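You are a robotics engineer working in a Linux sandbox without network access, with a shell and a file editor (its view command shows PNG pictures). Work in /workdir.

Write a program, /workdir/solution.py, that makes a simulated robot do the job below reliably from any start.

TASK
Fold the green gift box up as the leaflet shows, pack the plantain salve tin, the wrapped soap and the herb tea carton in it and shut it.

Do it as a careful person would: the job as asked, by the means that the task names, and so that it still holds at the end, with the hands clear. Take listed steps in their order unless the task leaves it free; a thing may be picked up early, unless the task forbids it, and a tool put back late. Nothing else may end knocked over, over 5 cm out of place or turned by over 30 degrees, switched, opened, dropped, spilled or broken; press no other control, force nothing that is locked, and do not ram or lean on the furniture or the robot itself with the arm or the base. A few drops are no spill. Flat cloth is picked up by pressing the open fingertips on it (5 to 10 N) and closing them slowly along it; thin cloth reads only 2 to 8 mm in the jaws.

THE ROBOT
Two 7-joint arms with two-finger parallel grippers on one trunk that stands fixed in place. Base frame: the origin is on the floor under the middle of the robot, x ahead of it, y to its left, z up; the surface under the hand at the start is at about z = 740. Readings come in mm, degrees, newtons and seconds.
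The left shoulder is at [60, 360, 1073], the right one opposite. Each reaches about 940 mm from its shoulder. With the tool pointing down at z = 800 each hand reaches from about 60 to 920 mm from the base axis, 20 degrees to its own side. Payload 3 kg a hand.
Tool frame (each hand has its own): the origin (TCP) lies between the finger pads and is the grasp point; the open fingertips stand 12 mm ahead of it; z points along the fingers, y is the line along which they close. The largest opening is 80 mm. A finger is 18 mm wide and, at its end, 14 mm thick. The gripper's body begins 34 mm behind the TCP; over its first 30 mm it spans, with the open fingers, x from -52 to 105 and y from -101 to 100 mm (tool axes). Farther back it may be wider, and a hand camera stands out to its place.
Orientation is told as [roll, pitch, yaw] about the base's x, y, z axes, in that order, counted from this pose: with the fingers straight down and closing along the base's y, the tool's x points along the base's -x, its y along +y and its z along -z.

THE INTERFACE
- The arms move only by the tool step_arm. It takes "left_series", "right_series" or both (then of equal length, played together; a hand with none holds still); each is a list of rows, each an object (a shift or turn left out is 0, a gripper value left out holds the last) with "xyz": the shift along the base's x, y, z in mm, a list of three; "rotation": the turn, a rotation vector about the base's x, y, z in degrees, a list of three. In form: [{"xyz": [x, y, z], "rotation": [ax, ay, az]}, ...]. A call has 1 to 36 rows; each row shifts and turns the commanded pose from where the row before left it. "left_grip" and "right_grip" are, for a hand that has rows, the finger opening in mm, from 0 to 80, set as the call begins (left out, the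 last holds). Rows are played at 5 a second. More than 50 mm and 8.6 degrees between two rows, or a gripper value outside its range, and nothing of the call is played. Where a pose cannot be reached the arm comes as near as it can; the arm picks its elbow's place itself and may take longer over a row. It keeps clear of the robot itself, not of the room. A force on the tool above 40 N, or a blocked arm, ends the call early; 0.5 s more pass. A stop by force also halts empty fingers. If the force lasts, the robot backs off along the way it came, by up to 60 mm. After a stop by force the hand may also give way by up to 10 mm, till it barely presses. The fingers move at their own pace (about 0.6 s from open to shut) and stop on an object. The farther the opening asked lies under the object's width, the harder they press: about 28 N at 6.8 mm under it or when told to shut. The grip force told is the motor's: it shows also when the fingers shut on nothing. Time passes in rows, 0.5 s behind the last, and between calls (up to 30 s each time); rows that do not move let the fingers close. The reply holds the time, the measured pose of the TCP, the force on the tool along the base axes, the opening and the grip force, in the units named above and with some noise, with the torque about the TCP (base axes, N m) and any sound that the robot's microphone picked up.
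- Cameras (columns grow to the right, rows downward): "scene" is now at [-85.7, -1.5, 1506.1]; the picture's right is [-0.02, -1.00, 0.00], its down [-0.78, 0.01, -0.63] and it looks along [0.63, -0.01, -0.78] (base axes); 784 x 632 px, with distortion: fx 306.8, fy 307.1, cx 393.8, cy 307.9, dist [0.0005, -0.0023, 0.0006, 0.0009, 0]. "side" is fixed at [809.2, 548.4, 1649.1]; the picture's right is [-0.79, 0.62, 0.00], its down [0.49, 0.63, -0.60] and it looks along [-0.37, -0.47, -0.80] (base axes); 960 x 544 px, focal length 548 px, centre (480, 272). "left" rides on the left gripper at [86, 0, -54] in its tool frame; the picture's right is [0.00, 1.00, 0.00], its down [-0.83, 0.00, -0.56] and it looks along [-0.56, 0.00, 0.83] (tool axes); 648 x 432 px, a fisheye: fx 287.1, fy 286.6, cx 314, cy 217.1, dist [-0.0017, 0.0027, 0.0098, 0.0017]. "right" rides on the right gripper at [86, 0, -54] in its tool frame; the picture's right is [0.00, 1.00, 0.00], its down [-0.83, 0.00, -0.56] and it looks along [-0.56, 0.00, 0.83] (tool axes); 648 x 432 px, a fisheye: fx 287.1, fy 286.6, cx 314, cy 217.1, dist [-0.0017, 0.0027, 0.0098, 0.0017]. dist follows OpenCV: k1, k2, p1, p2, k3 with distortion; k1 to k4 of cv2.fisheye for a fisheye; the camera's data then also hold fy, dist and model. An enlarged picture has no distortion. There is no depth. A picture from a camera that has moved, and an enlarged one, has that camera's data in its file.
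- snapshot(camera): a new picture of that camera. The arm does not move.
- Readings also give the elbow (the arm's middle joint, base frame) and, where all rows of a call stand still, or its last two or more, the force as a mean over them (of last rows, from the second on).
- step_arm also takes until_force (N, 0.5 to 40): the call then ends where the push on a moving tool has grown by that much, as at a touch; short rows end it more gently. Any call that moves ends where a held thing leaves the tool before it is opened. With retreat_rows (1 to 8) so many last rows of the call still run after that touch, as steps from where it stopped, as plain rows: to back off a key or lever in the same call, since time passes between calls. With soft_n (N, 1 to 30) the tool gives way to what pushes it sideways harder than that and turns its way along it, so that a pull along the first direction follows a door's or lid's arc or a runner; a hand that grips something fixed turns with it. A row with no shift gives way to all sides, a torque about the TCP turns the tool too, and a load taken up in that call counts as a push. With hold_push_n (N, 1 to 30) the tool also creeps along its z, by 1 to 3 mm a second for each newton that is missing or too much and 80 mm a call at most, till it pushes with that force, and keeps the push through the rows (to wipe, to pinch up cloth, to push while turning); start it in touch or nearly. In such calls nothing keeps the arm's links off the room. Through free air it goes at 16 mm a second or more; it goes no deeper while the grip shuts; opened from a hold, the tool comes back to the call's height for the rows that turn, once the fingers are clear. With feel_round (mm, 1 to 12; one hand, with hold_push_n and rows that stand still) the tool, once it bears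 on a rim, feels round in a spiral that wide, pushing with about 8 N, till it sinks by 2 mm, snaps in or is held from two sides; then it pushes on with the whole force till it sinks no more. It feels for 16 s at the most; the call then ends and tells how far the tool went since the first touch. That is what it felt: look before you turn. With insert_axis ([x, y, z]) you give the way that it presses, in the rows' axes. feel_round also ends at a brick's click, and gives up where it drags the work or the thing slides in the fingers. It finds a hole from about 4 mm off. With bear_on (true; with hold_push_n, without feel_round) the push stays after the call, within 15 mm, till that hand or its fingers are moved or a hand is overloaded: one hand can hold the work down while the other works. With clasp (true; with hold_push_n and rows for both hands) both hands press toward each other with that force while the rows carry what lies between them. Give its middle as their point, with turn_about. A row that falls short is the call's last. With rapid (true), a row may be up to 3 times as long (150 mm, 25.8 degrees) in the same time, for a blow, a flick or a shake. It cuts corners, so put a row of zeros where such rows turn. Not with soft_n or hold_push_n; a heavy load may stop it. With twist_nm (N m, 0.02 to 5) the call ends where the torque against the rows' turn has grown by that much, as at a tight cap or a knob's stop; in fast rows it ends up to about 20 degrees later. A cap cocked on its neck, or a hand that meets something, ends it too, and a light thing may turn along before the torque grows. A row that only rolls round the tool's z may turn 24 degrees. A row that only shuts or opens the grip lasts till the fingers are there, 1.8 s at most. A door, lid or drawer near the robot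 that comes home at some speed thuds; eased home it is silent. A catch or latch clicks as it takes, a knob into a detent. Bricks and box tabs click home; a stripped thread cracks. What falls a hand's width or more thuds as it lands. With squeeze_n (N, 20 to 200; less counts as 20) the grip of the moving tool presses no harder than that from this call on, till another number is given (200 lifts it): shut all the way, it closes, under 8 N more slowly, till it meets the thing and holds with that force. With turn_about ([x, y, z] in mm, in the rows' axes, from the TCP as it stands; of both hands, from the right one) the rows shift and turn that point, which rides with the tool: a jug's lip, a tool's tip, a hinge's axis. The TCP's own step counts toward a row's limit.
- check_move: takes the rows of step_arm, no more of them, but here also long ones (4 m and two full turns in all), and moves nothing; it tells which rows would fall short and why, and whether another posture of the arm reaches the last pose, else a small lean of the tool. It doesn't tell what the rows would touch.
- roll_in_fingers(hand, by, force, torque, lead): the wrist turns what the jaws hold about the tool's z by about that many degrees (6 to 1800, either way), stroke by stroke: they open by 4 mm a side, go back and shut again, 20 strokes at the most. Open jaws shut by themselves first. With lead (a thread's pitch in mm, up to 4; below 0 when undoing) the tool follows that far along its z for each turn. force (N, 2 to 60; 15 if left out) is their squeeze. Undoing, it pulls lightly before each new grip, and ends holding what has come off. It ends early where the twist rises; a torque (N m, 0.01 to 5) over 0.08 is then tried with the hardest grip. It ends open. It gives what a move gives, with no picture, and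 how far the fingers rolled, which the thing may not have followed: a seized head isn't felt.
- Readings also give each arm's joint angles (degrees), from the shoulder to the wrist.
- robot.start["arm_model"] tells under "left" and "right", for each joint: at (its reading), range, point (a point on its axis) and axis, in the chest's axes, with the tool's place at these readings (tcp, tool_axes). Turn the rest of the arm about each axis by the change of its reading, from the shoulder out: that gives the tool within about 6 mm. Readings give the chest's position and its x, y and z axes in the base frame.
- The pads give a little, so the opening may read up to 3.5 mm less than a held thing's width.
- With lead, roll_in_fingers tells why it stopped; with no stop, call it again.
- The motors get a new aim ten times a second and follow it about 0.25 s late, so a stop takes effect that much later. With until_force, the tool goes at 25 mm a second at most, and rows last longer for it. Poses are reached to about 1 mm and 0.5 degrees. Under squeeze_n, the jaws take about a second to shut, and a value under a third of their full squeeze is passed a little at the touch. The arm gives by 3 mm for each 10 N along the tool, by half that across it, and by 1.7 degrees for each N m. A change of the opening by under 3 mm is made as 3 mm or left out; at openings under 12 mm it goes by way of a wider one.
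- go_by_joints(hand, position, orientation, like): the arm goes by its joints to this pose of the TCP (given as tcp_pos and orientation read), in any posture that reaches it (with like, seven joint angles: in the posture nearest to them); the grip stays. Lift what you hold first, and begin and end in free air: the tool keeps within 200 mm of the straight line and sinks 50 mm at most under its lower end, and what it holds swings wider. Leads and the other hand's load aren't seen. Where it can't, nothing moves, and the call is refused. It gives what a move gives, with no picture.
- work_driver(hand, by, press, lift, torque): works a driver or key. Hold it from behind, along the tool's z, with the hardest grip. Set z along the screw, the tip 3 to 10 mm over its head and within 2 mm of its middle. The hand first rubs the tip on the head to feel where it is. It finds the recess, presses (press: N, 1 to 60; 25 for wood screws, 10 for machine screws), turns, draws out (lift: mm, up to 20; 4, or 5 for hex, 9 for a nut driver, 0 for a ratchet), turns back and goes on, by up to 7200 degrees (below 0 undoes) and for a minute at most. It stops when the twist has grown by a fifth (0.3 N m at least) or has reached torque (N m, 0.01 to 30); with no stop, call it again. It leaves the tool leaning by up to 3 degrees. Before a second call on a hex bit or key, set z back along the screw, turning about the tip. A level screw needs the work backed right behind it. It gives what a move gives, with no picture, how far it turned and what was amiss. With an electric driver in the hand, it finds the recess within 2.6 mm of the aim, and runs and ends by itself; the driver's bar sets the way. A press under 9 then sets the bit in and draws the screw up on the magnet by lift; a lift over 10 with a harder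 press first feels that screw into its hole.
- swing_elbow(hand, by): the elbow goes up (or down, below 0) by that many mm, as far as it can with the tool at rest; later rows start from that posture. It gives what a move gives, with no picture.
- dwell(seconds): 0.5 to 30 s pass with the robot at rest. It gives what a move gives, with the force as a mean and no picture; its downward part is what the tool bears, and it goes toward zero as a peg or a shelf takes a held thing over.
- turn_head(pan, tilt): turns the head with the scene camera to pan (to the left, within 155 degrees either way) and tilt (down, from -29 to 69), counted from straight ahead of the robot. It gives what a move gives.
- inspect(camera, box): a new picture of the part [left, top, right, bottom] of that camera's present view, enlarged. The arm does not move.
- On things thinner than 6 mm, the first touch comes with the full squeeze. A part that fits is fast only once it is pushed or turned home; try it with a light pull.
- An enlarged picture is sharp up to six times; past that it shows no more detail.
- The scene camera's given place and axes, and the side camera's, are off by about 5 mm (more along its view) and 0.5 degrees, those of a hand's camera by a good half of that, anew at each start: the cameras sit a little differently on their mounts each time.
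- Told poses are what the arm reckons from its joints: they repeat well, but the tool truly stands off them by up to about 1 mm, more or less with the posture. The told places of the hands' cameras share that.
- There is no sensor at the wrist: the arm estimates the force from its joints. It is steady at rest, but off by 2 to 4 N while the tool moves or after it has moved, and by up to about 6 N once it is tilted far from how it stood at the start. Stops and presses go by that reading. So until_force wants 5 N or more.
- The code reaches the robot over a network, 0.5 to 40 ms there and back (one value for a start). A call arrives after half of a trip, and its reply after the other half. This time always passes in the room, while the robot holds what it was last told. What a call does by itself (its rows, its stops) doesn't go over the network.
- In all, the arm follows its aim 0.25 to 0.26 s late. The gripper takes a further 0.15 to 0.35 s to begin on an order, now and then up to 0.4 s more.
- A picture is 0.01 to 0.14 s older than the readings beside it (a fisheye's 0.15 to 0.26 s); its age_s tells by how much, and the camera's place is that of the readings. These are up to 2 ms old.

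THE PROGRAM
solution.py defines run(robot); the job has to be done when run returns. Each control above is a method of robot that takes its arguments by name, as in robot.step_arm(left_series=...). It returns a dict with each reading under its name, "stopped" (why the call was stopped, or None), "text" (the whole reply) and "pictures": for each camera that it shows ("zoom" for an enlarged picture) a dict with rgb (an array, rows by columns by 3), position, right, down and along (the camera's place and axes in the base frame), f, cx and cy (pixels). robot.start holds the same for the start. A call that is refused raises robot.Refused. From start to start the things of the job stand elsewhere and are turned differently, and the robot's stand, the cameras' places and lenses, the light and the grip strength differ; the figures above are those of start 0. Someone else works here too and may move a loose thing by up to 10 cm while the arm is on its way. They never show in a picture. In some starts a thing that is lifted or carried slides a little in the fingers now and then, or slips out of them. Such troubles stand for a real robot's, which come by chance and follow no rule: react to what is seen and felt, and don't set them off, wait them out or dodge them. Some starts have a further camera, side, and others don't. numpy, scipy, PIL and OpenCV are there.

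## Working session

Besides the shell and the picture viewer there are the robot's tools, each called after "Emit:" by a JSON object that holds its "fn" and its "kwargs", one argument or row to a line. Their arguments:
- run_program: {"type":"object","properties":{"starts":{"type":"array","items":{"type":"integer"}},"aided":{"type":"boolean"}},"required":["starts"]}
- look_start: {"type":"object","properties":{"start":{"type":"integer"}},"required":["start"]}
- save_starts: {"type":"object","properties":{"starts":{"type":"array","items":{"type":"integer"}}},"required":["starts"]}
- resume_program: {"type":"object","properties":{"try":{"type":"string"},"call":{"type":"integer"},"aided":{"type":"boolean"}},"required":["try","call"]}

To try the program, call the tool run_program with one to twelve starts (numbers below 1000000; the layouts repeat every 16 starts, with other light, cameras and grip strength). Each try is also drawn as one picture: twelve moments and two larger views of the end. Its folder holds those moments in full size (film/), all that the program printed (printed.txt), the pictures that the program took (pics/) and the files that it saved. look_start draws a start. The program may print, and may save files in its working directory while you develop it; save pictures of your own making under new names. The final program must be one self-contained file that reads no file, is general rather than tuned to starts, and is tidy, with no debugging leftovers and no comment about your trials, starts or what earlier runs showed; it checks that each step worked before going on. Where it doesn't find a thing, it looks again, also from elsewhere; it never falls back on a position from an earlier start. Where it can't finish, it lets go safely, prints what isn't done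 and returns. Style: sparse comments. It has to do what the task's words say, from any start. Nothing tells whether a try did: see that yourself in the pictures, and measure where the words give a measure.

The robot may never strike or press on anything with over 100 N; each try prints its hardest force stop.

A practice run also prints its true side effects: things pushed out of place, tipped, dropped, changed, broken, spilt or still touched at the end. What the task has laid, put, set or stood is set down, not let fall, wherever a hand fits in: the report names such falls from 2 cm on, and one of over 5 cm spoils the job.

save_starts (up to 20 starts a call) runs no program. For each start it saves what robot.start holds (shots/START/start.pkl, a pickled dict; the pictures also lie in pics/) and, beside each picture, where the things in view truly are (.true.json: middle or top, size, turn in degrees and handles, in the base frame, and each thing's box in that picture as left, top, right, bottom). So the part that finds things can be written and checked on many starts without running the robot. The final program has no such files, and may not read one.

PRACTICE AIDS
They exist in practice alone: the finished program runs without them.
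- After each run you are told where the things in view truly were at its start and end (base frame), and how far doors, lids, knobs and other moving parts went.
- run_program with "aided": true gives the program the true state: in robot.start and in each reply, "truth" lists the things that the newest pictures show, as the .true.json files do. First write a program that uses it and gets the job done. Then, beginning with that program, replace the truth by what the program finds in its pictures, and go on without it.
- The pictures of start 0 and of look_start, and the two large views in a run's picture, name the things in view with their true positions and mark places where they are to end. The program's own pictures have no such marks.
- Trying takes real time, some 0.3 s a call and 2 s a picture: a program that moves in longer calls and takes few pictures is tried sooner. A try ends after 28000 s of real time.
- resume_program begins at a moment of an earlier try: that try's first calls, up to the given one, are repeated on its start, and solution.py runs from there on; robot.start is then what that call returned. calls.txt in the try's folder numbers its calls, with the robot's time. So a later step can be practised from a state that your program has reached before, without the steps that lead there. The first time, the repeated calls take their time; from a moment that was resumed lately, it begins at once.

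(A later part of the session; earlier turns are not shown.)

Emit:
{"fn": "run_program", "kwargs": {
  "starts": [51,71,75,76,77,78,79,80,81,82,83,84],
  "aided": true
}}

```text
start 51: the program ran to its end; ended at 1062 s after 629 calls; force stops 2, the hardest at 40 N; side effects: none; picture: runs/094_start51/film.png
truly, at the start (base frame, mm): green gift box middle [644.0, 37.0, 741.0], turned 161.0 degrees; plantain salve tin middle [717.0, 247.0, 749.0], turned -151.0 degrees; green gift box inside top [643.0, 34.0, 743.0], turned 161.0 degrees; wrapped soap middle [510.0, 221.0, 749.0], turned 127.0 degrees; herb tea carton middle [749.0, -297.0, 749.0], turned 168.0 degrees; green gift box tuck flap middle [567.0, -186.0, 741.0], turned to -0.0 degrees (shut 90.0, open 0.0); green gift box lid middle [592.0, -114.0, 741.0], turned to -0.0 degrees (shut 90.0, open 0.0); green gift box right lid wing middle [494.0, -81.0, 741.0], turned to 0.0 degrees (shut 90.0, open 0.0); green gift box back wall middle [618.0, -39.0, 741.0], turned to -0.0 degrees (shut 90.0, open 0.0); green gift box left lid wing middle [688.0, -148.0, 741.0], turned to 0.0 degrees (shut 90.0, open 0.0); green gift box right back ear middle [512.0, -1.0, 741.0], turned to 0.0 degrees (shut 90.0, open 0.0); green gift box right front ear middle [564.0, 150.0, 741.0], turned to -0.0 degrees (shut 90.0, open 0.0); green gift box left back ear middle [725.0, -75.0, 741.0], turned to 0.0 degrees (shut 90.0, open 0.0); green gift box right inner wall middle [470.0, 98.0, 741.0], turned to 0.0 degrees (shut 90.0, open 0.0); green gift box right wall top middle [499.0, 88.0, 741.0], turned to 0.0 degrees (shut 90.0, open 0.0); green gift box right outer wall middle [529.0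, 78.0, 741.0], turned to -0.0 degrees (shut 90.0, open 0.0)
truly, at the end (base frame, mm): green gift box middle [514.0, 0.0, 741.0], turned -92.0 degrees; plantain salve tin middle [511.0, 0.0, 752.0], turned -153.0 degrees; green gift box inside top [518.0, -1.0, 743.0], turned -92.0 degrees; wrapped soap middle [517.0, 49.0, 752.0], turned 176.0 degrees; herb tea carton middle [516.0, -49.0, 752.0], turned -180.0 degrees; green gift box right wall top middle [511.0, -90.0, 798.0], turned to 94.9 degrees (shut 90.0, open 0.0); green gift box left wall top middle [518.0, 90.0, 798.0], turned to 94.3 degrees (shut 90.0, open 0.0); green gift box right outer wall middle [511.0, -94.0, 770.0], turned to 89.6 degrees (shut 90.0, open 0.0); green gift box left outer wall middle [518.0, 93.0, 770.0], turned to 89.5 degrees (shut 90.0, open 0.0); green gift box left front ear middle [488.0, 91.0, 769.0], turned to 89.4 degrees (shut 90.0, open 0.0); green gift box right front ear middle [481.0, -89.0, 769.0], turned to 89.5 degrees (shut 90.0, open 0.0); green gift box right inner wall middle [511.0, -87.0, 770.0], turned to 85.3 degrees (shut 90.0, open 0.0); green gift box right back ear middle [540.0, -92.0, 768.0], turned to 89.5 degrees (shut 90.0, open 0.0); green gift box left inner wall middle [518.0, 86.0, 770.0], turned to 85.0 degrees (shut 90.0, open 0.0); green gift box right lid wing middle [512.0, -81.0, 776.0], turned to 94.8 degrees (shut 90.0, open 0.0); green gift box left lid wing middle [518.0, 79.0, 776.0], turned to 98.3 degrees (shut 90.0, open 0.0)
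truly, parts that move: green gift box tuck flap turns from 90 (shut) to 0 (open) degrees: -0 at the start, -0 to 109.6 on the way, 88.2 at the end; green gift box lid turns from 90 (shut) to 0 (open) degrees: -0 at the start, -0 to 91.3 on the way, 91.3 at the end; green gift box right lid wing turns from 90 (shut) to 0 (open) degrees: 0 at the start, 0 to 159.1 on the way, 94.8 at the end; green gift box back wall turns from 90 (shut) to 0 (open) degrees: -0 at the start, -0 to 147.6 on the way, 91.2 at the end; green gift box left lid wing turns from 90 (shut) to 0 (open) degrees: 0 at the start, 0 to 164.8 on the way, 98.3 at the end; green gift box right back ear turns from 90 (shut) to 0 (open) degrees: 0 at the start, -27.4 to 134.1 on the way, 89.5 at the end; green gift box right front ear turns from 90 (shut) to 0 (open) degrees: -0 at the start, -13.4 to 132 on the way, 89.5 at the end; green gift box left back ear turns from 90 (shut) to 0 (open) degrees: 0 at the start, -27.4 to 137.3 on the way, 89.5 at the end

start 71: the program ran to its end; ended at 1037 s after 604 calls; force stops 0; side effects: none; picture: runs/094_start71/film.png
truly, at the start (base frame, mm): green gift box middle [684.0, -72.0, 741.0], turned 135.0 degrees; plantain salve tin middle [877.0, 261.0, 749.0], turned -72.0 degrees; green gift box inside top [681.0, -75.0, 743.0], turned 135.0 degrees; wrapped soap middle [666.0, 176.0, 749.0], turned -130.0 degrees; herb tea carton middle [653.0, -355.0, 749.0], turned -120.0 degrees; green gift box tuck flap middle [518.0, -240.0, 741.0], turned to -0.0 degrees (shut 90.0, open 0.0); green gift box lid middle [571.0, -186.0, 741.0], turned to -0.0 degrees (shut 90.0, open 0.0); green gift box left lid wing middle [644.0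, -259.0, 741.0], turned to 0.0 degrees (shut 90.0, open 0.0); green gift box back wall middle [627.0, -130.0, 741.0], turned to -0.0 degrees (shut 90.0, open 0.0); green gift box right lid wing middle [498.0, -114.0, 741.0], turned to 0.0 degrees (shut 90.0, open 0.0); green gift box left back ear middle [708.0, -208.0, 741.0], turned to 0.0 degrees (shut 90.0, open 0.0); green gift box right back ear middle [548.0, -49.0, 741.0], turned to 0.0 degrees (shut 90.0, open 0.0); green gift box right inner wall middle [553.0, 58.0, 741.0], turned to 0.0 degrees (shut 90.0, open 0.0); green gift box right wall top middle [575.0, 36.0, 741.0], turned to 0.0 degrees (shut 90.0, open 0.0); green gift box left outer wall middle [771.0, -158.0, 741.0], turned to -0.0 degrees (shut 90.0, open 0.0); green gift box right outer wall middle [598.0, 14.0, 741.0], turned to -0.0 degrees (shut 90.0, open 0.0)
truly, at the end (base frame, mm): green gift box middle [524.0, -7.0, 741.0], turned -96.0 degrees; plantain salve tin middle [522.0, -5.0, 752.0], turned -73.0 degrees; green gift box inside top [528.0, -7.0, 743.0], turned -96.0 degrees; wrapped soap middle [534.0, 42.0, 752.0], turned 171.0 degrees; herb tea carton middle [520.0, -55.0, 752.0], turned 176.0 degrees; green gift box right wall top middle [515.0, -96.0, 798.0], turned to 93.7 degrees (shut 90.0, open 0.0); green gift box right outer wall middle [514.0, -100.0, 770.0], turned to 89.5 degrees (shut 90.0, open 0.0); green gift box left wall top middle [534.0, 83.0, 798.0], turned to 94.8 degrees (shut 90.0, open 0.0); green gift box right front ear middle [485.0, -93.0, 769.0], turned to 89.4 degrees (shut 90.0, open 0.0); green gift box right back ear middle [543.0, -99.0, 768.0], turned to 89.5 degrees (shut 90.0, open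 0.0); green gift box right inner wall middle [515.0, -93.0, 770.0], turned to 85.6 degrees (shut 90.0, open 0.0); green gift box right lid wing middle [516.0, -87.0, 776.0], turned to 93.3 degrees (shut 90.0, open 0.0); green gift box left front ear middle [505.0, 86.0, 769.0], turned to 89.4 degrees (shut 90.0, open 0.0); green gift box left outer wall middle [535.0, 86.0, 770.0], turned to 89.5 degrees (shut 90.0, open 0.0); green gift box left inner wall middle [534.0, 79.0, 770.0], turned to 84.6 degrees (shut 90.0, open 0.0); green gift box left lid wing middle [534.0, 72.0, 776.0], turned to 96.7 degrees (shut 90.0, open 0.0)
truly, parts that move: green gift box tuck flap turns from 90 (shut) to 0 (open) degrees: -0 at the start, -0 to 109.7 on the way, 88.2 at the end; green gift box lid turns from 90 (shut) to 0 (open) degrees: -0 at the start, -0 to 91.3 on the way, 91.3 at the end; green gift box left lid wing turns from 90 (shut) to 0 (open) degrees: 0 at the start, -0.2 to 164.2 on the way, 96.7 at the end; green gift box back wall turns from 90 (shut) to 0 (open) degrees: -0 at the start, -0.1 to 147.1 on the way, 91.2 at the end; green gift box right lid wing turns from 90 (shut) to 0 (open) degrees: 0 at the start, 0 to 159.4 on the way, 93.3 at the end; green gift box left back ear turns from 90 (shut) to 0 (open) degrees: 0 at the start, -26 to 136.1 on the way, 89.5 at the end; green gift box right back ear turns from 90 (shut) to 0 (open) degrees: 0 at the start, -26 to 132.6 on the way, 89.5 at the end; green gift box right inner wall turns from 90 (shut) to 0 (open) degrees: 0 at the start, -0.1 to 112.1 on the way, 85.6 at the end

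start 75: the program ran to its end; ended at 1035 s after 604 calls; force stops 2, the hardest at 40 N; side effects: none; picture: runs/094_start75/film.png
truly, at the start (base frame, mm): green gift box middle [458.0, -167.0, 741.0], turned 46.0 degrees; plantain salve tin middle [544.0, 318.0, 749.0], turned 81.0 degrees; green gift box inside top [455.0, -164.0, 743.0], turned 46.0 degrees; wrapped soap middle [504.0, 183.0, 749.0], turned -126.0 degrees; herb tea carton middle [500.0, -400.0, 749.0], turned 24.0 degrees; green gift box left front ear middle [436.0, -303.0, 741.0], turned to -0.0 degrees (shut 90.0, open 0.0); green gift box front wall middle [515.0, -223.0, 741.0], turned to -0.0 degrees (shut 90.0, open 0.0); green gift box left outer wall middle [372.0, -254.0, 741.0], turned to -0.0 degrees (shut 90.0, open 0.0); green gift box left wall top middle [350.0, -277.0, 741.0], turned to 0.0 degrees (shut 90.0, open 0.0); green gift box left inner wall middle [328.0, -299.0, 741.0], turned to 0.0 degrees (shut 90.0, open 0.0); green gift box left back ear middle [322.0, -192.0, 741.0], turned to 0.0 degrees (shut 90.0, open 0.0); green gift box back wall middle [400.0, -110.0, 741.0], turned to -0.0 degrees (shut 90.0, open 0.0); green gift box right front ear middle [594.0, -142.0, 741.0], turned to -0.0 degrees (shut 90.0, open 0.0); green gift box right inner wall middle [587.0, -34.0, 741.0], turned to 0.0 degrees (shut 90.0, open 0.0); green gift box right back ear middle [480.0, -30.0, 741.0], turned to 0.0 degrees (shut 90.0, open 0.0); green gift box right wall top middle [565.0, -57.0, 741.0], turned to 0.0 degrees (shut 90.0, open 0.0)
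truly, at the end (base frame, mm): green gift box middle [445.0, -6.0, 742.0], turned -94.0 degrees; plantain salve tin middle [442.0, -5.0, 752.0], turned 80.0 degrees; green gift box inside top [449.0, -6.0, 743.0], turned -94.0 degrees; wrapped soap middle [451.0, 43.0, 752.0], turned 174.0 degrees; herb tea carton middle [439.0, -56.0, 753.0], turned -2.0 degrees; green gift box right wall top middle [439.0, -96.0, 798.0], turned to 93.7 degrees (shut 90.0, open 0.0); green gift box left wall top middle [450.0, 84.0, 798.0], turned to 94.9 degrees (shut 90.0, open 0.0); green gift box right outer wall middle [439.0, -100.0, 770.0], turned to 89.5 degrees (shut 90.0, open 0.0); green gift box right back ear middle [468.0, -98.0, 768.0], turned to 89.5 degrees (shut 90.0, open 0.0); green gift box right inner wall middle [439.0, -92.0, 770.0], turned to 85.6 degrees (shut 90.0, open 0.0); green gift box right lid wing middle [440.0, -87.0, 776.0], turned to 94.2 degrees (shut 90.0, open 0.0); green gift box right front ear middle [409.0, -94.0, 769.0], turned to 89.4 degrees (shut 90.0, open 0.0); green gift box left outer wall middle [450.0, 87.0, 770.0], turned to 89.5 degrees (shut 90.0, open 0.0); green gift box left back ear middle [479.0, 82.0, 768.0], turned to 89.5 degrees (shut 90.0, open 0.0); green gift box left front ear middle [420.0, 86.0, 769.0], turned to 89.4 degrees (shut 90.0, open 0.0); green gift box left inner wall middle [450.0, 80.0, 770.0], turned to 84.6 degrees (shut 90.0, open 0.0)
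truly, parts that move: green gift box left front ear turns from 90 (shut) to 0 (open) degrees: -0 at the start, -12.8 to 134.2 on the way, 89.4 at the end; green gift box front wall turns from 90 (shut) to 0 (open) degrees: -0 at the start, -0 to 140.9 on the way, 89.1 at the end; green gift box left outer wall turns from 90 (shut) to 0 (open) degrees: -0 at the start, -0.7 to 90.4 on the way, 89.5 at the end; green gift box left wall top turns from 90 (shut) to 0 (open) degrees: 0 at the start, -0.1 to 99.1 on the way, 94.9 at the end; green gift box left inner wall turns from 90 (shut) to 0 (open) degrees: 0 at the start, 0 to 106.7 on the way, 84.6 at the end; green gift box left back ear turns from 90 (shut) to 0 (open) degrees: 0 at the start, -27.8 to 139.8 on the way, 89.5 at the end; green gift box back wall turns from 90 (shut) to 0 (open) degrees: -0 at the start, -0 to 148 on the way, 91.3 at the end; green gift box right front ear turns from 90 (shut) to 0 (open) degrees: -0 at the start, -12.8 to 130.6 on the way, 89.4 at the end

start 76: the program ran to its end; ended at 1067 s after 629 calls; force stops 2, the hardest at 40 N; side effects: none; picture: runs/094_start76/film.png
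truly, at the start (base frame, mm): green gift box middle [707.0, -9.0, 741.0], turned 63.0 degrees; plantain salve tin middle [510.0, 263.0, 749.0], turned -156.0 degrees; green gift box inside top [703.0, -7.0, 743.0], turned 63.0 degrees; wrapped soap middle [648.0, 230.0, 749.0], turned -41.0 degrees; herb tea carton middle [570.0, -287.0, 749.0], turned 111.0 degrees; green gift box right lid wing middle [610.0, 156.0, 741.0], turned to 0.0 degrees (shut 90.0, open 0.0); green gift box tuck flap middle [497.0, 99.0, 741.0], turned to -0.0 degrees (shut 90.0, open 0.0); green gift box right back ear middle [687.0, 128.0, 741.0], turned to 0.0 degrees (shut 90.0, open 0.0); green gift box left inner wall middle [622.0, -173.0, 741.0], turned to 0.0 degrees (shut 90.0, open 0.0); green gift box lid middle [564.0, 65.0, 741.0], turned to -0.0 degrees (shut 90.0, open 0.0); green gift box left wall top middle [636.0, -145.0, 741.0], turned to 0.0 degrees (shut 90.0, open 0.0); green gift box left outer wall middle [651.0, -117.0, 741.0], turned to -0.0 degrees (shut 90.0, open 0.0); green gift box left front ear middle [726.0, -145.0, 741.0], turned to -0.0 degrees (shut 90.0, open 0.0); green gift box right inner wall middle [791.0, 156.0, 741.0], turned to 0.0 degrees (shut 90.0, open 0.0); green gift box back wall middle [634.0, 29.0, 741.0], turned to -0.0 degrees (shut 90.0, open 0.0); green gift box right wall top middle [777.0, 128.0, 741.0], turned to 0.0 degrees (shut 90.0, open 0.0)
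truly, at the end (base frame, mm): green gift box middle [507.0, 2.0, 742.0], turned -89.0 degrees; plantain salve tin middle [504.0, 2.0, 752.0], turned -159.0 degrees; green gift box inside top [511.0, 2.0, 743.0], turned -89.0 degrees; wrapped soap middle [507.0, 51.0, 752.0], turned -2.0 degrees; herb tea carton middle [510.0, -47.0, 753.0], turned 3.0 degrees; green gift box left wall top middle [505.0, 92.0, 798.0], turned to 94.9 degrees (shut 90.0, open 0.0); green gift box right wall top middle [508.0, -88.0, 798.0], turned to 94.6 degrees (shut 90.0, open 0.0); green gift box left outer wall middle [505.0, 96.0, 770.0], turned to 89.6 degrees (shut 90.0, open 0.0); green gift box right outer wall middle [508.0, -91.0, 770.0], turned to 89.5 degrees (shut 90.0, open 0.0); green gift box left front ear middle [475.0, 92.0, 769.0], turned to 89.4 degrees (shut 90.0, open 0.0); green gift box right front ear middle [478.0, -88.0, 769.0], turned to 89.4 degrees (shut 90.0, open 0.0); green gift box left inner wall middle [505.0, 89.0, 770.0], turned to 85.0 degrees (shut 90.0, open 0.0); green gift box left back ear middle [534.0, 93.0, 768.0], turned to 89.5 degrees (shut 90.0, open 0.0); green gift box left lid wing middle [506.0, 82.0, 776.0], turned to 97.0 degrees (shut 90.0, open 0.0); green gift box right inner wall middle [508.0, -84.0, 770.0], turned to 84.7 degrees (shut 90.0, open 0.0); green gift box right back ear middle [537.0, -88.0, 768.0], turned to 89.5 degrees (shut 90.0, open 0.0)
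truly, parts that move: green gift box right lid wing turns from 90 (shut) to 0 (open) degrees: 0 at the start, 0 to 159.9 on the way, 95.3 at the end; green gift box tuck flap turns from 90 (shut) to 0 (open) degrees: -0 at the start, -0 to 108.6 on the way, 88.3 at the end; green gift box right back ear turns from 90 (shut) to 0 (open) degrees: 0 at the start, -27.8 to 138.2 on the way, 89.5 at the end; green gift box left inner wall turns from 90 (shut) to 0 (open) degrees: 0 at the start, 0 to 107.4 on the way, 85 at the end; green gift box lid turns from 90 (shut) to 0 (open) degrees: -0 at the start, -0 to 91.3 on the way, 91.3 at the end; green gift box left wall top turns from 90 (shut) to 0 (open) degrees: 0 at the start, -0.1 to 99.5 on the way, 94.9 at the end; green gift box left outer wall turns from 90 (shut) to 0 (open) degrees: -0 at the start, -0.1 to 90.4 on the way, 89.6 at the end; green gift box left front ear turns from 90 (shut) to 0 (open) degrees: -0 at the start, -13.5 to 134.1 on the way, 89.4 at the end

start 77: the program ran to its end; ended at 982 s after 587 calls; force stops 0; side effects: none; picture: runs/094_start77/film.png
truly, at the start (base frame, mm): green gift box middle [505.0, -92.0, 741.0], turned -52.0 degrees; plantain salve tin middle [573.0, 215.0, 749.0], turned 123.0 degrees; green gift box inside top [508.0, -90.0, 743.0], turned -52.0 degrees; wrapped soap middle [699.0, 197.0, 749.0], turned -63.0 degrees; herb tea carton middle [424.0, -301.0, 749.0], turned 173.0 degrees; green gift box right front ear middle [512.0, -230.0, 741.0], turned to -0.0 degrees (shut 90.0, open 0.0); green gift box right outer wall middle [580.0, -188.0, 741.0], turned to -0.0 degrees (shut 90.0, open 0.0); green gift box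 right wall top middle [600.0, -213.0, 741.0], turned to 0.0 degrees (shut 90.0, open 0.0); green gift box left lid wing middle [567.0, 88.0, 741.0], turned to 0.0 degrees (shut 90.0, open 0.0); green gift box right inner wall middle [619.0, -238.0, 741.0], turned to 0.0 degrees (shut 90.0, open 0.0); green gift box front wall middle [441.0, -142.0, 741.0], turned to 0.0 degrees (shut 90.0, open 0.0); green gift box right back ear middle [637.0, -132.0, 741.0], turned to 0.0 degrees (shut 90.0, open 0.0); green gift box left back ear middle [497.0, 45.0, 741.0], turned to 0.0 degrees (shut 90.0, open 0.0); green gift box tuck flap middle [690.0, 54.0, 741.0], turned to -0.0 degrees (shut 90.0, open 0.0); green gift box back wall middle [568.0, -42.0, 741.0], turned to -0.0 degrees (shut 90.0, open 0.0); green gift box lid middle [631.0, 7.0, 741.0], turned to -0.0 degrees (shut 90.0, open 0.0)
truly, at the end (base frame, mm): green gift box middle [442.0, -11.0, 742.0], turned -98.0 degrees; plantain salve tin middle [441.0, -10.0, 752.0], turned 122.0 degrees; green gift box inside top [446.0, -12.0, 743.0], turned -98.0 degrees; wrapped soap middle [453.0, 40.0, 752.0], turned -11.0 degrees; herb tea carton middle [437.0, -60.0, 753.0], turned 175.0 degrees; green gift box right wall top middle [429.0, -100.0, 798.0], turned to 93.9 degrees (shut 90.0, open 0.0); green gift box right back ear middle [458.0, -104.0, 768.0], turned to 89.5 degrees (shut 90.0, open 0.0); green gift box right outer wall middle [429.0, -104.0, 770.0], turned to 89.5 degrees (shut 90.0, open 0.0); green gift box left wall top middle [455.0, 78.0, 798.0], turned to 94.9 degrees (shut 90.0, open 0.0); green gift box right inner wall middle [430.0, -97.0, 770.0], turned to 85.4 degrees (shut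 90.0, open 0.0); green gift box right lid wing middle [432.0, -91.0, 776.0], turned to 94.7 degrees (shut 90.0, open 0.0); green gift box right front ear middle [400.0, -96.0, 769.0], turned to 89.4 degrees (shut 90.0, open 0.0); green gift box left outer wall middle [456.0, 82.0, 770.0], turned to 89.5 degrees (shut 90.0, open 0.0); green gift box left front ear middle [426.0, 82.0, 769.0], turned to 89.4 degrees (shut 90.0, open 0.0); green gift box left inner wall middle [455.0, 74.0, 770.0], turned to 84.4 degrees (shut 90.0, open 0.0); green gift box left back ear middle [484.0, 74.0, 768.0], turned to 89.5 degrees (shut 90.0, open 0.0)
truly, parts that move: green gift box right front ear turns from 90 (shut) to 0 (open) degrees: -0 at the start, -11.8 to 133.4 on the way, 89.4 at the end; green gift box right outer wall turns from 90 (shut) to 0 (open) degrees: -0 at the start, -0 to 90.5 on the way, 89.5 at the end; green gift box right wall top turns from 90 (shut) to 0 (open) degrees: 0 at the start, -0.2 to 95 on the way, 93.9 at the end; green gift box left lid wing turns from 90 (shut) to 0 (open) degrees: 0 at the start, 0 to 159.6 on the way, 95.1 at the end; green gift box right inner wall turns from 90 (shut) to 0 (open) degrees: 0 at the start, -0.1 to 109.6 on the way, 85.4 at the end; green gift box front wall turns from 90 (shut) to 0 (open) degrees: 0 at the start, 0 to 140.4 on the way, 89.1 at the end; green gift box right back ear turns from 90 (shut) to 0 (open) degrees: 0 at the start, -27.8 to 134.7 on the way, 89.5 at the end; green gift box left back ear turns from 90 (shut) to 0 (open) degrees: 0 at the start, -27.8 to 137.6 on the way, 89.5 at the end

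start 78: the program ran to its end; ended at 1050 s after 609 calls; force stops 1, the hardest at 40 N; side effects: none; picture: runs/094_start78/film.png
truly, at the start (base frame, mm): green gift box middle [547.0, -97.0, 741.0], turned -109.0 degrees; plantain salve tin middle [524.0, 192.0, 749.0], turned 2.0 degrees; green gift box inside top [551.0, -98.0, 743.0], turned -109.0 degrees; wrapped soap middle [680.0, 127.0, 749.0], turned 22.0 degrees; herb tea carton middle [584.0, -406.0, 749.0], turned 92.0 degrees; green gift box right back ear middle [584.0, -230.0, 741.0], turned to 0.0 degrees (shut 90.0, open 0.0); green gift box right lid wing middle [664.0, -248.0, 741.0], turned to 0.0 degrees (shut 90.0, open 0.0); green gift box left inner wall middle [609.0, 77.0, 741.0], turned to 0.0 degrees (shut 90.0, open 0.0); green gift box left front ear middle [509.0, 36.0, 741.0], turned to -0.0 degrees (shut 90.0, open 0.0); green gift box left wall top middle [598.0, 48.0, 741.0], turned to 0.0 degrees (shut 90.0, open 0.0); green gift box right inner wall middle [485.0, -272.0, 741.0], turned to 0.0 degrees (shut 90.0, open 0.0); green gift box right wall top middle [495.0, -242.0, 741.0], turned to 0.0 degrees (shut 90.0, open 0.0); green gift box right outer wall middle [506.0, -212.0, 741.0], turned to -0.0 degrees (shut 90.0, open 0.0); green gift box left outer wall middle [587.0, 18.0, 741.0], turned to -0.0 degrees (shut 90.0, open 0.0); green gift box back wall middle [623.0, -124.0, 741.0], turned to -0.0 degrees (shut 90.0, open 0.0); green gift box lid middle [698.0, -151.0, 741.0], turned to -0.0 degrees (shut 90.0, open 0.0)
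truly, at the end (base frame, mm): green gift box middle [447.0, -8.0, 742.0], turned -96.0 degrees; plantain salve tin middle [444.0, -8.0, 752.0], turned 0.0 degrees; green gift box inside top [451.0, -9.0, 743.0], turned -96.0 degrees; wrapped soap middle [455.0, 40.0, 752.0], turned -8.0 degrees; herb tea carton middle [444.0, -58.0, 753.0], turned -3.0 degrees; green gift box right wall top middle [438.0, -98.0, 798.0], turned to 93.7 degrees (shut 90.0, open 0.0); green gift box right back ear middle [466.0, -101.0, 768.0], turned to 89.5 degrees (shut 90.0, open 0.0); green gift box right outer wall middle [437.0, -101.0, 770.0], turned to 89.5 degrees (shut 90.0, open 0.0); green gift box left wall top middle [456.0, 82.0, 798.0], turned to 94.8 degrees (shut 90.0, open 0.0); green gift box right inner wall middle [438.0, -94.0, 770.0], turned to 85.6 degrees (shut 90.0, open 0.0); green gift box right lid wing middle [439.0, -88.0, 776.0], turned to 94.6 degrees (shut 90.0, open 0.0); green gift box right front ear middle [408.0, -95.0, 769.0], turned to 89.4 degrees (shut 90.0, open 0.0); green gift box left outer wall middle [456.0, 85.0, 770.0], turned to 89.5 degrees (shut 90.0, open 0.0); green gift box left front ear middle [426.0, 84.0, 769.0], turned to 89.4 degrees (shut 90.0, open 0.0); green gift box left back ear middle [485.0, 79.0, 768.0], turned to 89.5 degrees (shut 90.0, open 0.0); green gift box left inner wall middle [456.0, 78.0, 770.0], turned to 84.5 degrees (shut 90.0, open 0.0)
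truly, parts that move: green gift box right back ear turns from 90 (shut) to 0 (open) degrees: 0 at the start, -24.6 to 136.6 on the way, 89.5 at the end; green gift box right lid wing turns from 90 (shut) to 0 (open) degrees: 0 at the start, 0 to 158.8 on the way, 94.6 at the end; green gift box left inner wall turns from 90 (shut) to 0 (open) degrees: 0 at the start, 0 to 106 on the way, 84.5 at the end; green gift box left front ear turns from 90 (shut) to 0 (open) degrees: -0 at the start, -13.1 to 131.8 on the way, 89.4 at the end; green gift box left wall top turns from 90 (shut) to 0 (open) degrees: 0 at the start, -0.1 to 99.5 on the way, 94.8 at the end; green gift box right inner wall turns from 90 (shut) to 0 (open) degrees: 0 at the start, -0.1 to 111.7 on the way, 85.6 at the end; green gift box right wall top turns from 90 (shut) to 0 (open) degrees: 0 at the start, -0.2 to 94.9 on the way, 93.7 at the end; green gift box right outer wall turns from 90 (shut) to 0 (open) degrees: -0 at the start, -0 to 90.4 on the way, 89.5 at the end

start 79: the program ran to its end; ended at 977 s after 583 calls; force stops 0; side effects: none; picture: runs/094_start79/film.png
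truly, at the start (base frame, mm): green gift box middle [611.0, -10.0, 741.0], turned -89.0 degrees; plantain salve tin middle [721.0, 208.0, 749.0], turned -94.0 degrees; green gift box inside top [615.0, -10.0, 743.0], turned -89.0 degrees; wrapped soap middle [591.0, 286.0, 749.0], turned 25.0 degrees; herb tea carton middle [736.0, -393.0, 749.0], turned -177.0 degrees; green gift box right inner wall middle [615.0, -195.0, 741.0], turned to 0.0 degrees (shut 90.0, open 0.0); green gift box left front ear middle [529.0, 101.0, 741.0], turned to -0.0 degrees (shut 90.0, open 0.0); green gift box right wall top middle [614.0, -164.0, 741.0], turned to 0.0 degrees (shut 90.0, open 0.0); green gift box left inner wall middle [607.0, 175.0, 741.0], turned to 0.0 degrees (shut 90.0, open 0.0); green gift box right outer wall middle [613.0, -132.0, 741.0], turned to -0.0 degrees (shut 90.0, open 0.0); green gift box left wall top middle [608.0, 143.0, 741.0], turned to 0.0 degrees (shut 90.0, open 0.0); green gift box left outer wall middle [608.0, 112.0, 741.0], turned to -0.0 degrees (shut 90.0, open 0.0); green gift box right back ear middle [693.0, -122.0, 741.0], turned to 0.0 degrees (shut 90.0, open 0.0); green gift box right front ear middle [534.0, -125.0, 741.0], turned to -0.0 degrees (shut 90.0, open 0.0); green gift box right lid wing middle [774.0, -110.0, 741.0], turned to 0.0 degrees (shut 90.0, open 0.0); green gift box front wall middle [530.0, -12.0, 741.0], turned to -0.0 degrees (shut 90.0, open 0.0)
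truly, at the end (base frame, mm): green gift box middle [566.0, -2.0, 742.0], turned -95.0 degrees; plantain salve tin middle [564.0, -1.0, 752.0], turned -97.0 degrees; green gift box inside top [570.0, -2.0, 743.0], turned -95.0 degrees; wrapped soap middle [573.0, 46.0, 752.0], turned -8.0 degrees; herb tea carton middle [565.0, -52.0, 753.0], turned 177.0 degrees; green gift box right wall top middle [558.0, -92.0, 798.0], turned to 93.9 degrees (shut 90.0, open 0.0); green gift box left wall top middle [575.0, 88.0, 798.0], turned to 94.8 degrees (shut 90.0, open 0.0); green gift box right outer wall middle [558.0, -95.0, 770.0], turned to 89.5 degrees (shut 90.0, open 0.0); green gift box right front ear middle [528.0, -89.0, 769.0], turned to 89.4 degrees (shut 90.0, open 0.0); green gift box left front ear middle [545.0, 91.0, 769.0], turned to 89.4 degrees (shut 90.0, open 0.0); green gift box right inner wall middle [559.0, -88.0, 770.0], turned to 85.3 degrees (shut 90.0, open 0.0); green gift box left outer wall middle [575.0, 91.0, 770.0], turned to 89.5 degrees (shut 90.0, open 0.0); green gift box right lid wing middle [560.0, -82.0, 776.0], turned to 95.1 degrees (shut 90.0, open 0.0); green gift box right back ear middle [587.0, -94.0, 768.0], turned to 89.5 degrees (shut 90.0, open 0.0); green gift box left inner wall middle [574.0, 84.0, 770.0], turned to 84.8 degrees (shut 90.0, open 0.0); green gift box left lid wing middle [574.0, 78.0, 776.0], turned to 95.4 degrees (shut 90.0, open 0.0)
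truly, parts that move: green gift box right inner wall turns from 90 (shut) to 0 (open) degrees: 0 at the start, -0.1 to 111.3 on the way, 85.3 at the end; green gift box left front ear turns from 90 (shut) to 0 (open) degrees: -0 at the start, -11.1 to 130.6 on the way, 89.4 at the end; green gift box right wall top turns from 90 (shut) to 0 (open) degrees: 0 at the start, -0.2 to 94.9 on the way, 93.9 at the end; green gift box left inner wall turns from 90 (shut) to 0 (open) degrees: 0 at the start, 0 to 102.6 on the way, 84.8 at the end; green gift box right outer wall turns from 90 (shut) to 0 (open) degrees: -0 at the start, -0 to 90.5 on the way, 89.5 at the end; green gift box left wall top turns from 90 (shut) to 0 (open) degrees: 0 at the start, 0 to 99.5 on the way, 94.8 at the end; green gift box left outer wall turns from 90 (shut) to 0 (open) degrees: -0 at the start, -0.5 to 90.4 on the way, 89.5 at the end; green gift box right back ear turns from 90 (shut) to 0 (open) degrees: 0 at the start, -25.8 to 132.3 on the way, 89.5 at the end

start 80: the program ran to its end; ended at 946 s after 540 calls; force stops 0; side effects: none; picture: runs/094_start80/film.png
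truly, at the start (base frame, mm): green gift box middle [545.0, -32.0, 741.0], turned -144.0 degrees; plantain salve tin middle [485.0, 407.0, 749.0], turned -113.0 degrees; green gift box inside top [547.0, -35.0, 743.0], turned -144.0 degrees; wrapped soap middle [626.0, 228.0, 749.0], turned -72.0 degrees; herb tea carton middle [502.0, -347.0, 749.0], turned -119.0 degrees; green gift box right lid wing middle [557.0, -223.0, 741.0], turned to 0.0 degrees (shut 90.0, open 0.0); green gift box right back ear middle [501.0, -163.0, 741.0], turned to 0.0 degrees (shut 90.0, open 0.0); green gift box lid middle [640.0, -162.0, 741.0], turned to -0.0 degrees (shut 90.0, open 0.0); green gift box tuck flap middle [685.0, -223.0, 741.0], turned to -0.0 degrees (shut 90.0, open 0.0); green gift box back wall middle [593.0, -98.0, 741.0], turned to -0.0 degrees (shut 90.0, open 0.0); green gift box right outer wall middle [447.0, -104.0, 741.0], turned to -0.0 degrees (shut 90.0, open 0.0); green gift box right wall top middle [421.0, -123.0, 741.0], turned to 0.0 degrees (shut 90.0, open 0.0); green gift box right inner wall middle [396.0, -141.0, 741.0], turned to 0.0 degrees (shut 90.0, open 0.0); green gift box left lid wing middle [723.0, -101.0, 741.0], turned to 0.0 degrees (shut 90.0, open 0.0); green gift box left front ear middle [589.0, 99.0, 741.0], turned to -0.0 degrees (shut 90.0, open 0.0); green gift box left back ear middle [683.0, -30.0, 741.0], turned to 0.0 degrees (shut 90.0, open 0.0)
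truly, at the end (base frame, mm): green gift box middle [442.0, -1.0, 742.0], turned -90.0 degrees; plantain salve tin middle [438.0, -2.0, 752.0], turned -113.0 degrees; green gift box inside top [446.0, -1.0, 743.0], turned -90.0 degrees; wrapped soap middle [443.0, 47.0, 752.0], turned -2.0 degrees; herb tea carton middle [444.0, -53.0, 753.0], turned -178.0 degrees; green gift box right wall top middle [443.0, -91.0, 798.0], turned to 94.8 degrees (shut 90.0, open 0.0); green gift box left wall top middle [442.0, 89.0, 798.0], turned to 95.0 degrees (shut 90.0, open 0.0); green gift box right outer wall middle [443.0, -95.0, 770.0], turned to 89.6 degrees (shut 90.0, open 0.0); green gift box left outer wall middle [442.0, 92.0, 770.0], turned to 89.6 degrees (shut 90.0, open 0.0); green gift box right back ear middle [472.0, -91.0, 768.0], turned to 89.5 degrees (shut 90.0, open 0.0); green gift box left back ear middle [471.0, 89.0, 768.0], turned to 89.5 degrees (shut 90.0, open 0.0); green gift box right inner wall middle [443.0, -88.0, 770.0], turned to 85.0 degrees (shut 90.0, open 0.0); green gift box right front ear middle [413.0, -91.0, 769.0], turned to 89.4 degrees (shut 90.0, open 0.0); green gift box left inner wall middle [442.0, 86.0, 770.0], turned to 85.3 degrees (shut 90.0, open 0.0); green gift box right lid wing middle [443.0, -81.0, 776.0], turned to 94.8 degrees (shut 90.0, open 0.0); green gift box left front ear middle [412.0, 89.0, 769.0], turned to 89.4 degrees (shut 90.0, open 0.0)
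truly, parts that move: green gift box right lid wing turns from 90 (shut) to 0 (open) degrees: 0 at the start, 0 to 159.3 on the way, 94.8 at the end; green gift box right back ear turns from 90 (shut) to 0 (open) degrees: 0 at the start, -27.8 to 139.8 on the way, 89.5 at the end; green gift box lid turns from 90 (shut) to 0 (open) degrees: -0 at the start, -0 to 91.3 on the way, 91.3 at the end; green gift box tuck flap turns from 90 (shut) to 0 (open) degrees: -0 at the start, -0 to 111 on the way, 88.3 at the end; green gift box back wall turns from 90 (shut) to 0 (open) degrees: -0 at the start, -0 to 147.7 on the way, 91.3 at the end; green gift box right outer wall turns from 90 (shut) to 0 (open) degrees: -0 at the start, -0 to 90.4 on the way, 89.6 at the end; green gift box right wall top turns from 90 (shut) to 0 (open) degrees: 0 at the start, -0.1 to 95.1 on the way, 94.8 at the end; green gift box right inner wall turns from 90 (shut) to 0 (open) degrees: 0 at the start, -0.1 to 109.5 on the way, 85 at the end

start 81: the program ran to its end; ended at 1037 s after 625 calls; force stops 3, the hardest at 40 N; side effects: none; picture: runs/094_start81/film.png
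truly, at the start (base frame, mm): green gift box middle [547.0, 6.0, 741.0], turned -105.0 degrees; plantain salve tin middle [741.0, 162.0, 749.0], turned -49.0 degrees; green gift box inside top [551.0, 4.0, 743.0], turned -105.0 degrees; wrapped soap middle [513.0, 235.0, 749.0], turned -78.0 degrees; herb tea carton middle [658.0, -290.0, 749.0], turned 67.0 degrees; green gift box right lid wing middle [675.0, -136.0, 741.0], turned to 0.0 degrees (shut 90.0, open 0.0); green gift box right back ear middle [594.0, -124.0, 741.0], turned to 0.0 degrees (shut 90.0, open 0.0); green gift box left front ear middle [500.0, 135.0, 741.0], turned to -0.0 degrees (shut 90.0, open 0.0); green gift box right inner wall middle [498.0, -173.0, 741.0], turned to 0.0 degrees (shut 90.0, open 0.0); green gift box right wall top middle [506.0, -143.0, 741.0], turned to 0.0 degrees (shut 90.0, open 0.0); green gift box left inner wall middle [596.0, 184.0, 741.0], turned to 0.0 degrees (shut 90.0, open 0.0); green gift box right outer wall middle [514.0, -112.0, 741.0], turned to -0.0 degrees (shut 90.0, open 0.0); green gift box left wall top middle [587.0, 154.0, 741.0], turned to 0.0 degrees (shut 90.0, open 0.0); gift box leaflet middle [898.0, -129.0, 873.0], turned -102.0 degrees; green gift box lid middle [701.0, -37.0, 741.0], turned to -0.0 degrees (shut 90.0, open 0.0); green gift box left outer wall middle [579.0, 123.0, 741.0], turned to -0.0 degrees (shut 90.0, open 0.0)
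truly, at the end (base frame, mm): green gift box middle [433.0, 10.0, 742.0], turned -98.0 degrees; plantain salve tin middle [432.0, 11.0, 752.0], turned -54.0 degrees; green gift box inside top [437.0, 9.0, 743.0], turned -98.0 degrees; wrapped soap middle [441.0, 59.0, 752.0], turned -10.0 degrees; herb tea carton middle [431.0, -41.0, 753.0], turned -5.0 degrees; green gift box left wall top middle [445.0, 99.0, 798.0], turned to 94.9 degrees (shut 90.0, open 0.0); green gift box left outer wall middle [446.0, 103.0, 770.0], turned to 89.5 degrees (shut 90.0, open 0.0); green gift box left front ear middle [416.0, 103.0, 769.0], turned to 89.4 degrees (shut 90.0, open 0.0); green gift box left back ear middle [474.0, 95.0, 768.0], turned to 89.5 degrees (shut 90.0, open 0.0); green gift box left inner wall middle [445.0, 96.0, 770.0], turned to 84.7 degrees (shut 90.0, open 0.0); green gift box right wall top middle [421.0, -80.0, 798.0], turned to 94.0 degrees (shut 90.0, open 0.0); green gift box left lid wing middle [445.0, 88.0, 776.0], turned to 97.7 degrees (shut 90.0, open 0.0); green gift box right back ear middle [450.0, -83.0, 768.0], turned to 89.5 degrees (shut 90.0, open 0.0); green gift box right outer wall middle [421.0, -83.0, 770.0], turned to 89.5 degrees (shut 90.0, open 0.0); green gift box right inner wall middle [422.0, -76.0, 770.0], turned to 85.3 degrees (shut 90.0, open 0.0); green gift box right lid wing middle [423.0, -70.0, 776.0], turned to 94.3 degrees (shut 90.0, open 0.0)
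truly, parts that move: green gift box right lid wing turns from 90 (shut) to 0 (open) degrees: 0 at the start, 0 to 158.3 on the way, 94.3 at the end; green gift box right back ear turns from 90 (shut) to 0 (open) degrees: 0 at the start, -27.7 to 132.6 on the way, 89.5 at the end; green gift box left front ear turns from 90 (shut) to 0 (open) degrees: -0 at the start, -13.8 to 135.7 on the way, 89.4 at the end; green gift box right inner wall turns from 90 (shut) to 0 (open) degrees: 0 at the start, -0.1 to 112.7 on the way, 85.3 at the end; green gift box right wall top turns from 90 (shut) to 0 (open) degrees: 0 at the start, -0.1 to 95.1 on the way, 94 at the end; green gift box left inner wall turns from 90 (shut) to 0 (open) degrees: 0 at the start, 0 to 107.3 on the way, 84.7 at the end; green gift box right outer wall turns from 90 (shut) to 0 (open) degrees: -0 at the start, -0.1 to 90.4 on the way, 89.5 at the end; green gift box left wall top turns from 90 (shut) to 0 (open) degrees: 0 at the start, -0.1 to 99.5 on the way, 94.9 at the end

start 82: the program ran to its end; ended at 1092 s after 629 calls; force stops 5, the hardest at 46 N; side effects: none; picture: runs/094_start82/film.png
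truly, at the start (base frame, mm): green gift box middle [501.0, 62.0, 741.0], turned -70.0 degrees; plantain salve tin middle [428.0, 348.0, 749.0], turned 88.0 degrees; green gift box inside top [505.0, 63.0, 743.0], turned -70.0 degrees; wrapped soap middle [782.0, 352.0, 749.0], turned -129.0 degrees; herb tea carton middle [710.0, -170.0, 749.0], turned 58.0 degrees; green gift box right inner wall middle [564.0, -112.0, 741.0], turned to 0.0 degrees (shut 90.0, open 0.0); green gift box right wall top middle [553.0, -83.0, 741.0], turned to 0.0 degrees (shut 90.0, open 0.0); green gift box right outer wall middle [543.0, -53.0, 741.0], turned to -0.0 degrees (shut 90.0, open 0.0); green gift box right back ear middle [614.0, -17.0, 741.0], turned to 0.0 degrees (shut 90.0, open 0.0); green gift box left lid wing middle [617.0, 214.0, 741.0], turned to 0.0 degrees (shut 90.0, open 0.0); green gift box right front ear middle [465.0, -71.0, 741.0], turned to -0.0 degrees (shut 90.0, open 0.0); green gift box right lid wing middle [687.0, 21.0, 741.0], turned to 0.0 degrees (shut 90.0, open 0.0); green gift box left back ear middle [537.0, 195.0, 741.0], turned to 0.0 degrees (shut 90.0, open 0.0); green gift box left inner wall middle [437.0, 236.0, 741.0], turned to 0.0 degrees (shut 90.0, open 0.0); green gift box back wall middle [577.0, 90.0, 741.0], turned to -0.0 degrees (shut 90.0, open 0.0); green gift box left wall top middle [448.0, 207.0, 741.0], turned to 0.0 degrees (shut 90.0, open 0.0)
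truly, at the end (base frame, mm): green gift box middle [441.0, 51.0, 742.0], turned -89.0 degrees; plantain salve tin middle [437.0, 50.0, 752.0], turned 87.0 degrees; green gift box inside top [445.0, 51.0, 743.0], turned -89.0 degrees; wrapped soap middle [443.0, 99.0, 752.0], turned 174.0 degrees; herb tea carton middle [444.0, 0.0, 753.0], turned 4.0 degrees; green gift box left wall top middle [439.0, 141.0, 798.0], turned to 94.8 degrees (shut 90.0, open 0.0); green gift box left outer wall middle [439.0, 144.0, 770.0], turned to 89.6 degrees (shut 90.0, open 0.0); green gift box left back ear middle [468.0, 141.0, 768.0], turned to 89.5 degrees (shut 90.0, open 0.0); green gift box left inner wall middle [439.0, 137.0, 770.0], turned to 84.9 degrees (shut 90.0, open 0.0); green gift box left lid wing middle [440.0, 131.0, 776.0], turned to 94.7 degrees (shut 90.0, open 0.0); green gift box left front ear middle [409.0, 140.0, 769.0], turned to 89.4 degrees (shut 90.0, open 0.0); green gift box lid middle [441.0, 51.0, 796.0], turned to 91.3 degrees (shut 90.0, open 0.0); green gift box right wall top middle [442.0, -40.0, 798.0], turned to 93.8 degrees (shut 90.0, open 0.0); green gift box back wall middle [492.0, 51.0, 770.0], turned to 91.3 degrees (shut 90.0, open 0.0); green gift box right outer wall middle [442.0, -43.0, 770.0], turned to 89.5 degrees (shut 90.0, open 0.0); green gift box right back ear middle [471.0, -39.0, 768.0], turned to 89.5 degrees (shut 90.0, open 0.0)
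truly, parts that move: green gift box right inner wall turns from 90 (shut) to 0 (open) degrees: 0 at the start, -0.1 to 110.4 on the way, 85.5 at the end; green gift box right wall top turns from 90 (shut) to 0 (open) degrees: 0 at the start, -0.2 to 95.1 on the way, 93.8 at the end; green gift box right outer wall turns from 90 (shut) to 0 (open) degrees: -0 at the start, -0 to 90.4 on the way, 89.5 at the end; green gift box right back ear turns from 90 (shut) to 0 (open) degrees: 0 at the start, -22.6 to 138.9 on the way, 89.5 at the end; green gift box left lid wing turns from 90 (shut) to 0 (open) degrees: 0 at the start, 0 to 158.9 on the way, 94.7 at the end; green gift box right front ear turns from 90 (shut) to 0 (open) degrees: -0 at the start, -14.2 to 131.7 on the way, 89.5 at the end; green gift box right lid wing turns from 90 (shut) to 0 (open) degrees: 0 at the start, 0 to 159.1 on the way, 94.8 at the end; green gift box left back ear turns from 90 (shut) to 0 (open) degrees: 0 at the start, -22.6 to 131 on the way, 89.5 at the end

start 83: the program ran to its end; ended at 1003 s after 602 calls; force stops 2, the hardest at 40 N; side effects: none; picture: runs/094_start83/film.png
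truly, at the start (base frame, mm): green gift box middle [644.0, 37.0, 741.0], turned 161.0 degrees; plantain salve tin middle [717.0, 247.0, 749.0], turned -151.0 degrees; green gift box inside top [643.0, 34.0, 743.0], turned 161.0 degrees; wrapped soap middle [510.0, 221.0, 749.0], turned 127.0 degrees; herb tea carton middle [749.0, -297.0, 749.0], turned 168.0 degrees; green gift box left lid wing middle [688.0, -148.0, 741.0], turned to 0.0 degrees (shut 90.0, open 0.0); green gift box lid middle [592.0, -114.0, 741.0], turned to -0.0 degrees (shut 90.0, open 0.0); green gift box tuck flap middle [567.0, -186.0, 741.0], turned to -0.0 degrees (shut 90.0, open 0.0); green gift box left back ear middle [725.0, -75.0, 741.0], turned to 0.0 degrees (shut 90.0, open 0.0); green gift box back wall middle [618.0, -39.0, 741.0], turned to -0.0 degrees (shut 90.0, open 0.0); green gift box right front ear middle [564.0, 150.0, 741.0], turned to -0.0 degrees (shut 90.0, open 0.0); green gift box right lid wing middle [494.0, -81.0, 741.0], turned to 0.0 degrees (shut 90.0, open 0.0); green gift box left outer wall middle [760.0, -3.0, 741.0], turned to -0.0 degrees (shut 90.0, open 0.0); green gift box left wall top middle [790.0, -13.0, 741.0], turned to 0.0 degrees (shut 90.0, open 0.0); green gift box left inner wall middle [819.0, -24.0, 741.0], turned to 0.0 degrees (shut 90.0, open 0.0); gift box leaflet middle [968.0, -82.0, 873.0], turned -103.0 degrees
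truly, at the end (base frame, mm): green gift box middle [513.0, 2.0, 742.0], turned -90.0 degrees; plantain salve tin middle [513.0, 2.0, 752.0], turned -152.0 degrees; green gift box inside top [517.0, 2.0, 743.0], turned -90.0 degrees; wrapped soap middle [516.0, 52.0, 752.0], turned 177.0 degrees; herb tea carton middle [516.0, -49.0, 753.0], turned -178.0 degrees; green gift box left wall top middle [513.0, 92.0, 798.0], turned to 94.9 degrees (shut 90.0, open 0.0); green gift box right wall top middle [514.0, -88.0, 798.0], turned to 93.8 degrees (shut 90.0, open 0.0); green gift box left outer wall middle [513.0, 95.0, 770.0], turned to 89.5 degrees (shut 90.0, open 0.0); green gift box left front ear middle [483.0, 92.0, 769.0], turned to 89.4 degrees (shut 90.0, open 0.0); green gift box right outer wall middle [514.0, -92.0, 770.0], turned to 89.5 degrees (shut 90.0, open 0.0); green gift box right front ear middle [484.0, -88.0, 769.0], turned to 89.4 degrees (shut 90.0, open 0.0); green gift box left inner wall middle [513.0, 88.0, 770.0], turned to 84.7 degrees (shut 90.0, open 0.0); green gift box left back ear middle [542.0, 92.0, 768.0], turned to 89.5 degrees (shut 90.0, open 0.0); green gift box left lid wing middle [514.0, 82.0, 776.0], turned to 95.2 degrees (shut 90.0, open 0.0); green gift box right inner wall middle [514.0, -85.0, 770.0], turned to 85.4 degrees (shut 90.0, open 0.0); green gift box right back ear middle [543.0, -88.0, 768.0], turned to 89.5 degrees (shut 90.0, open 0.0)
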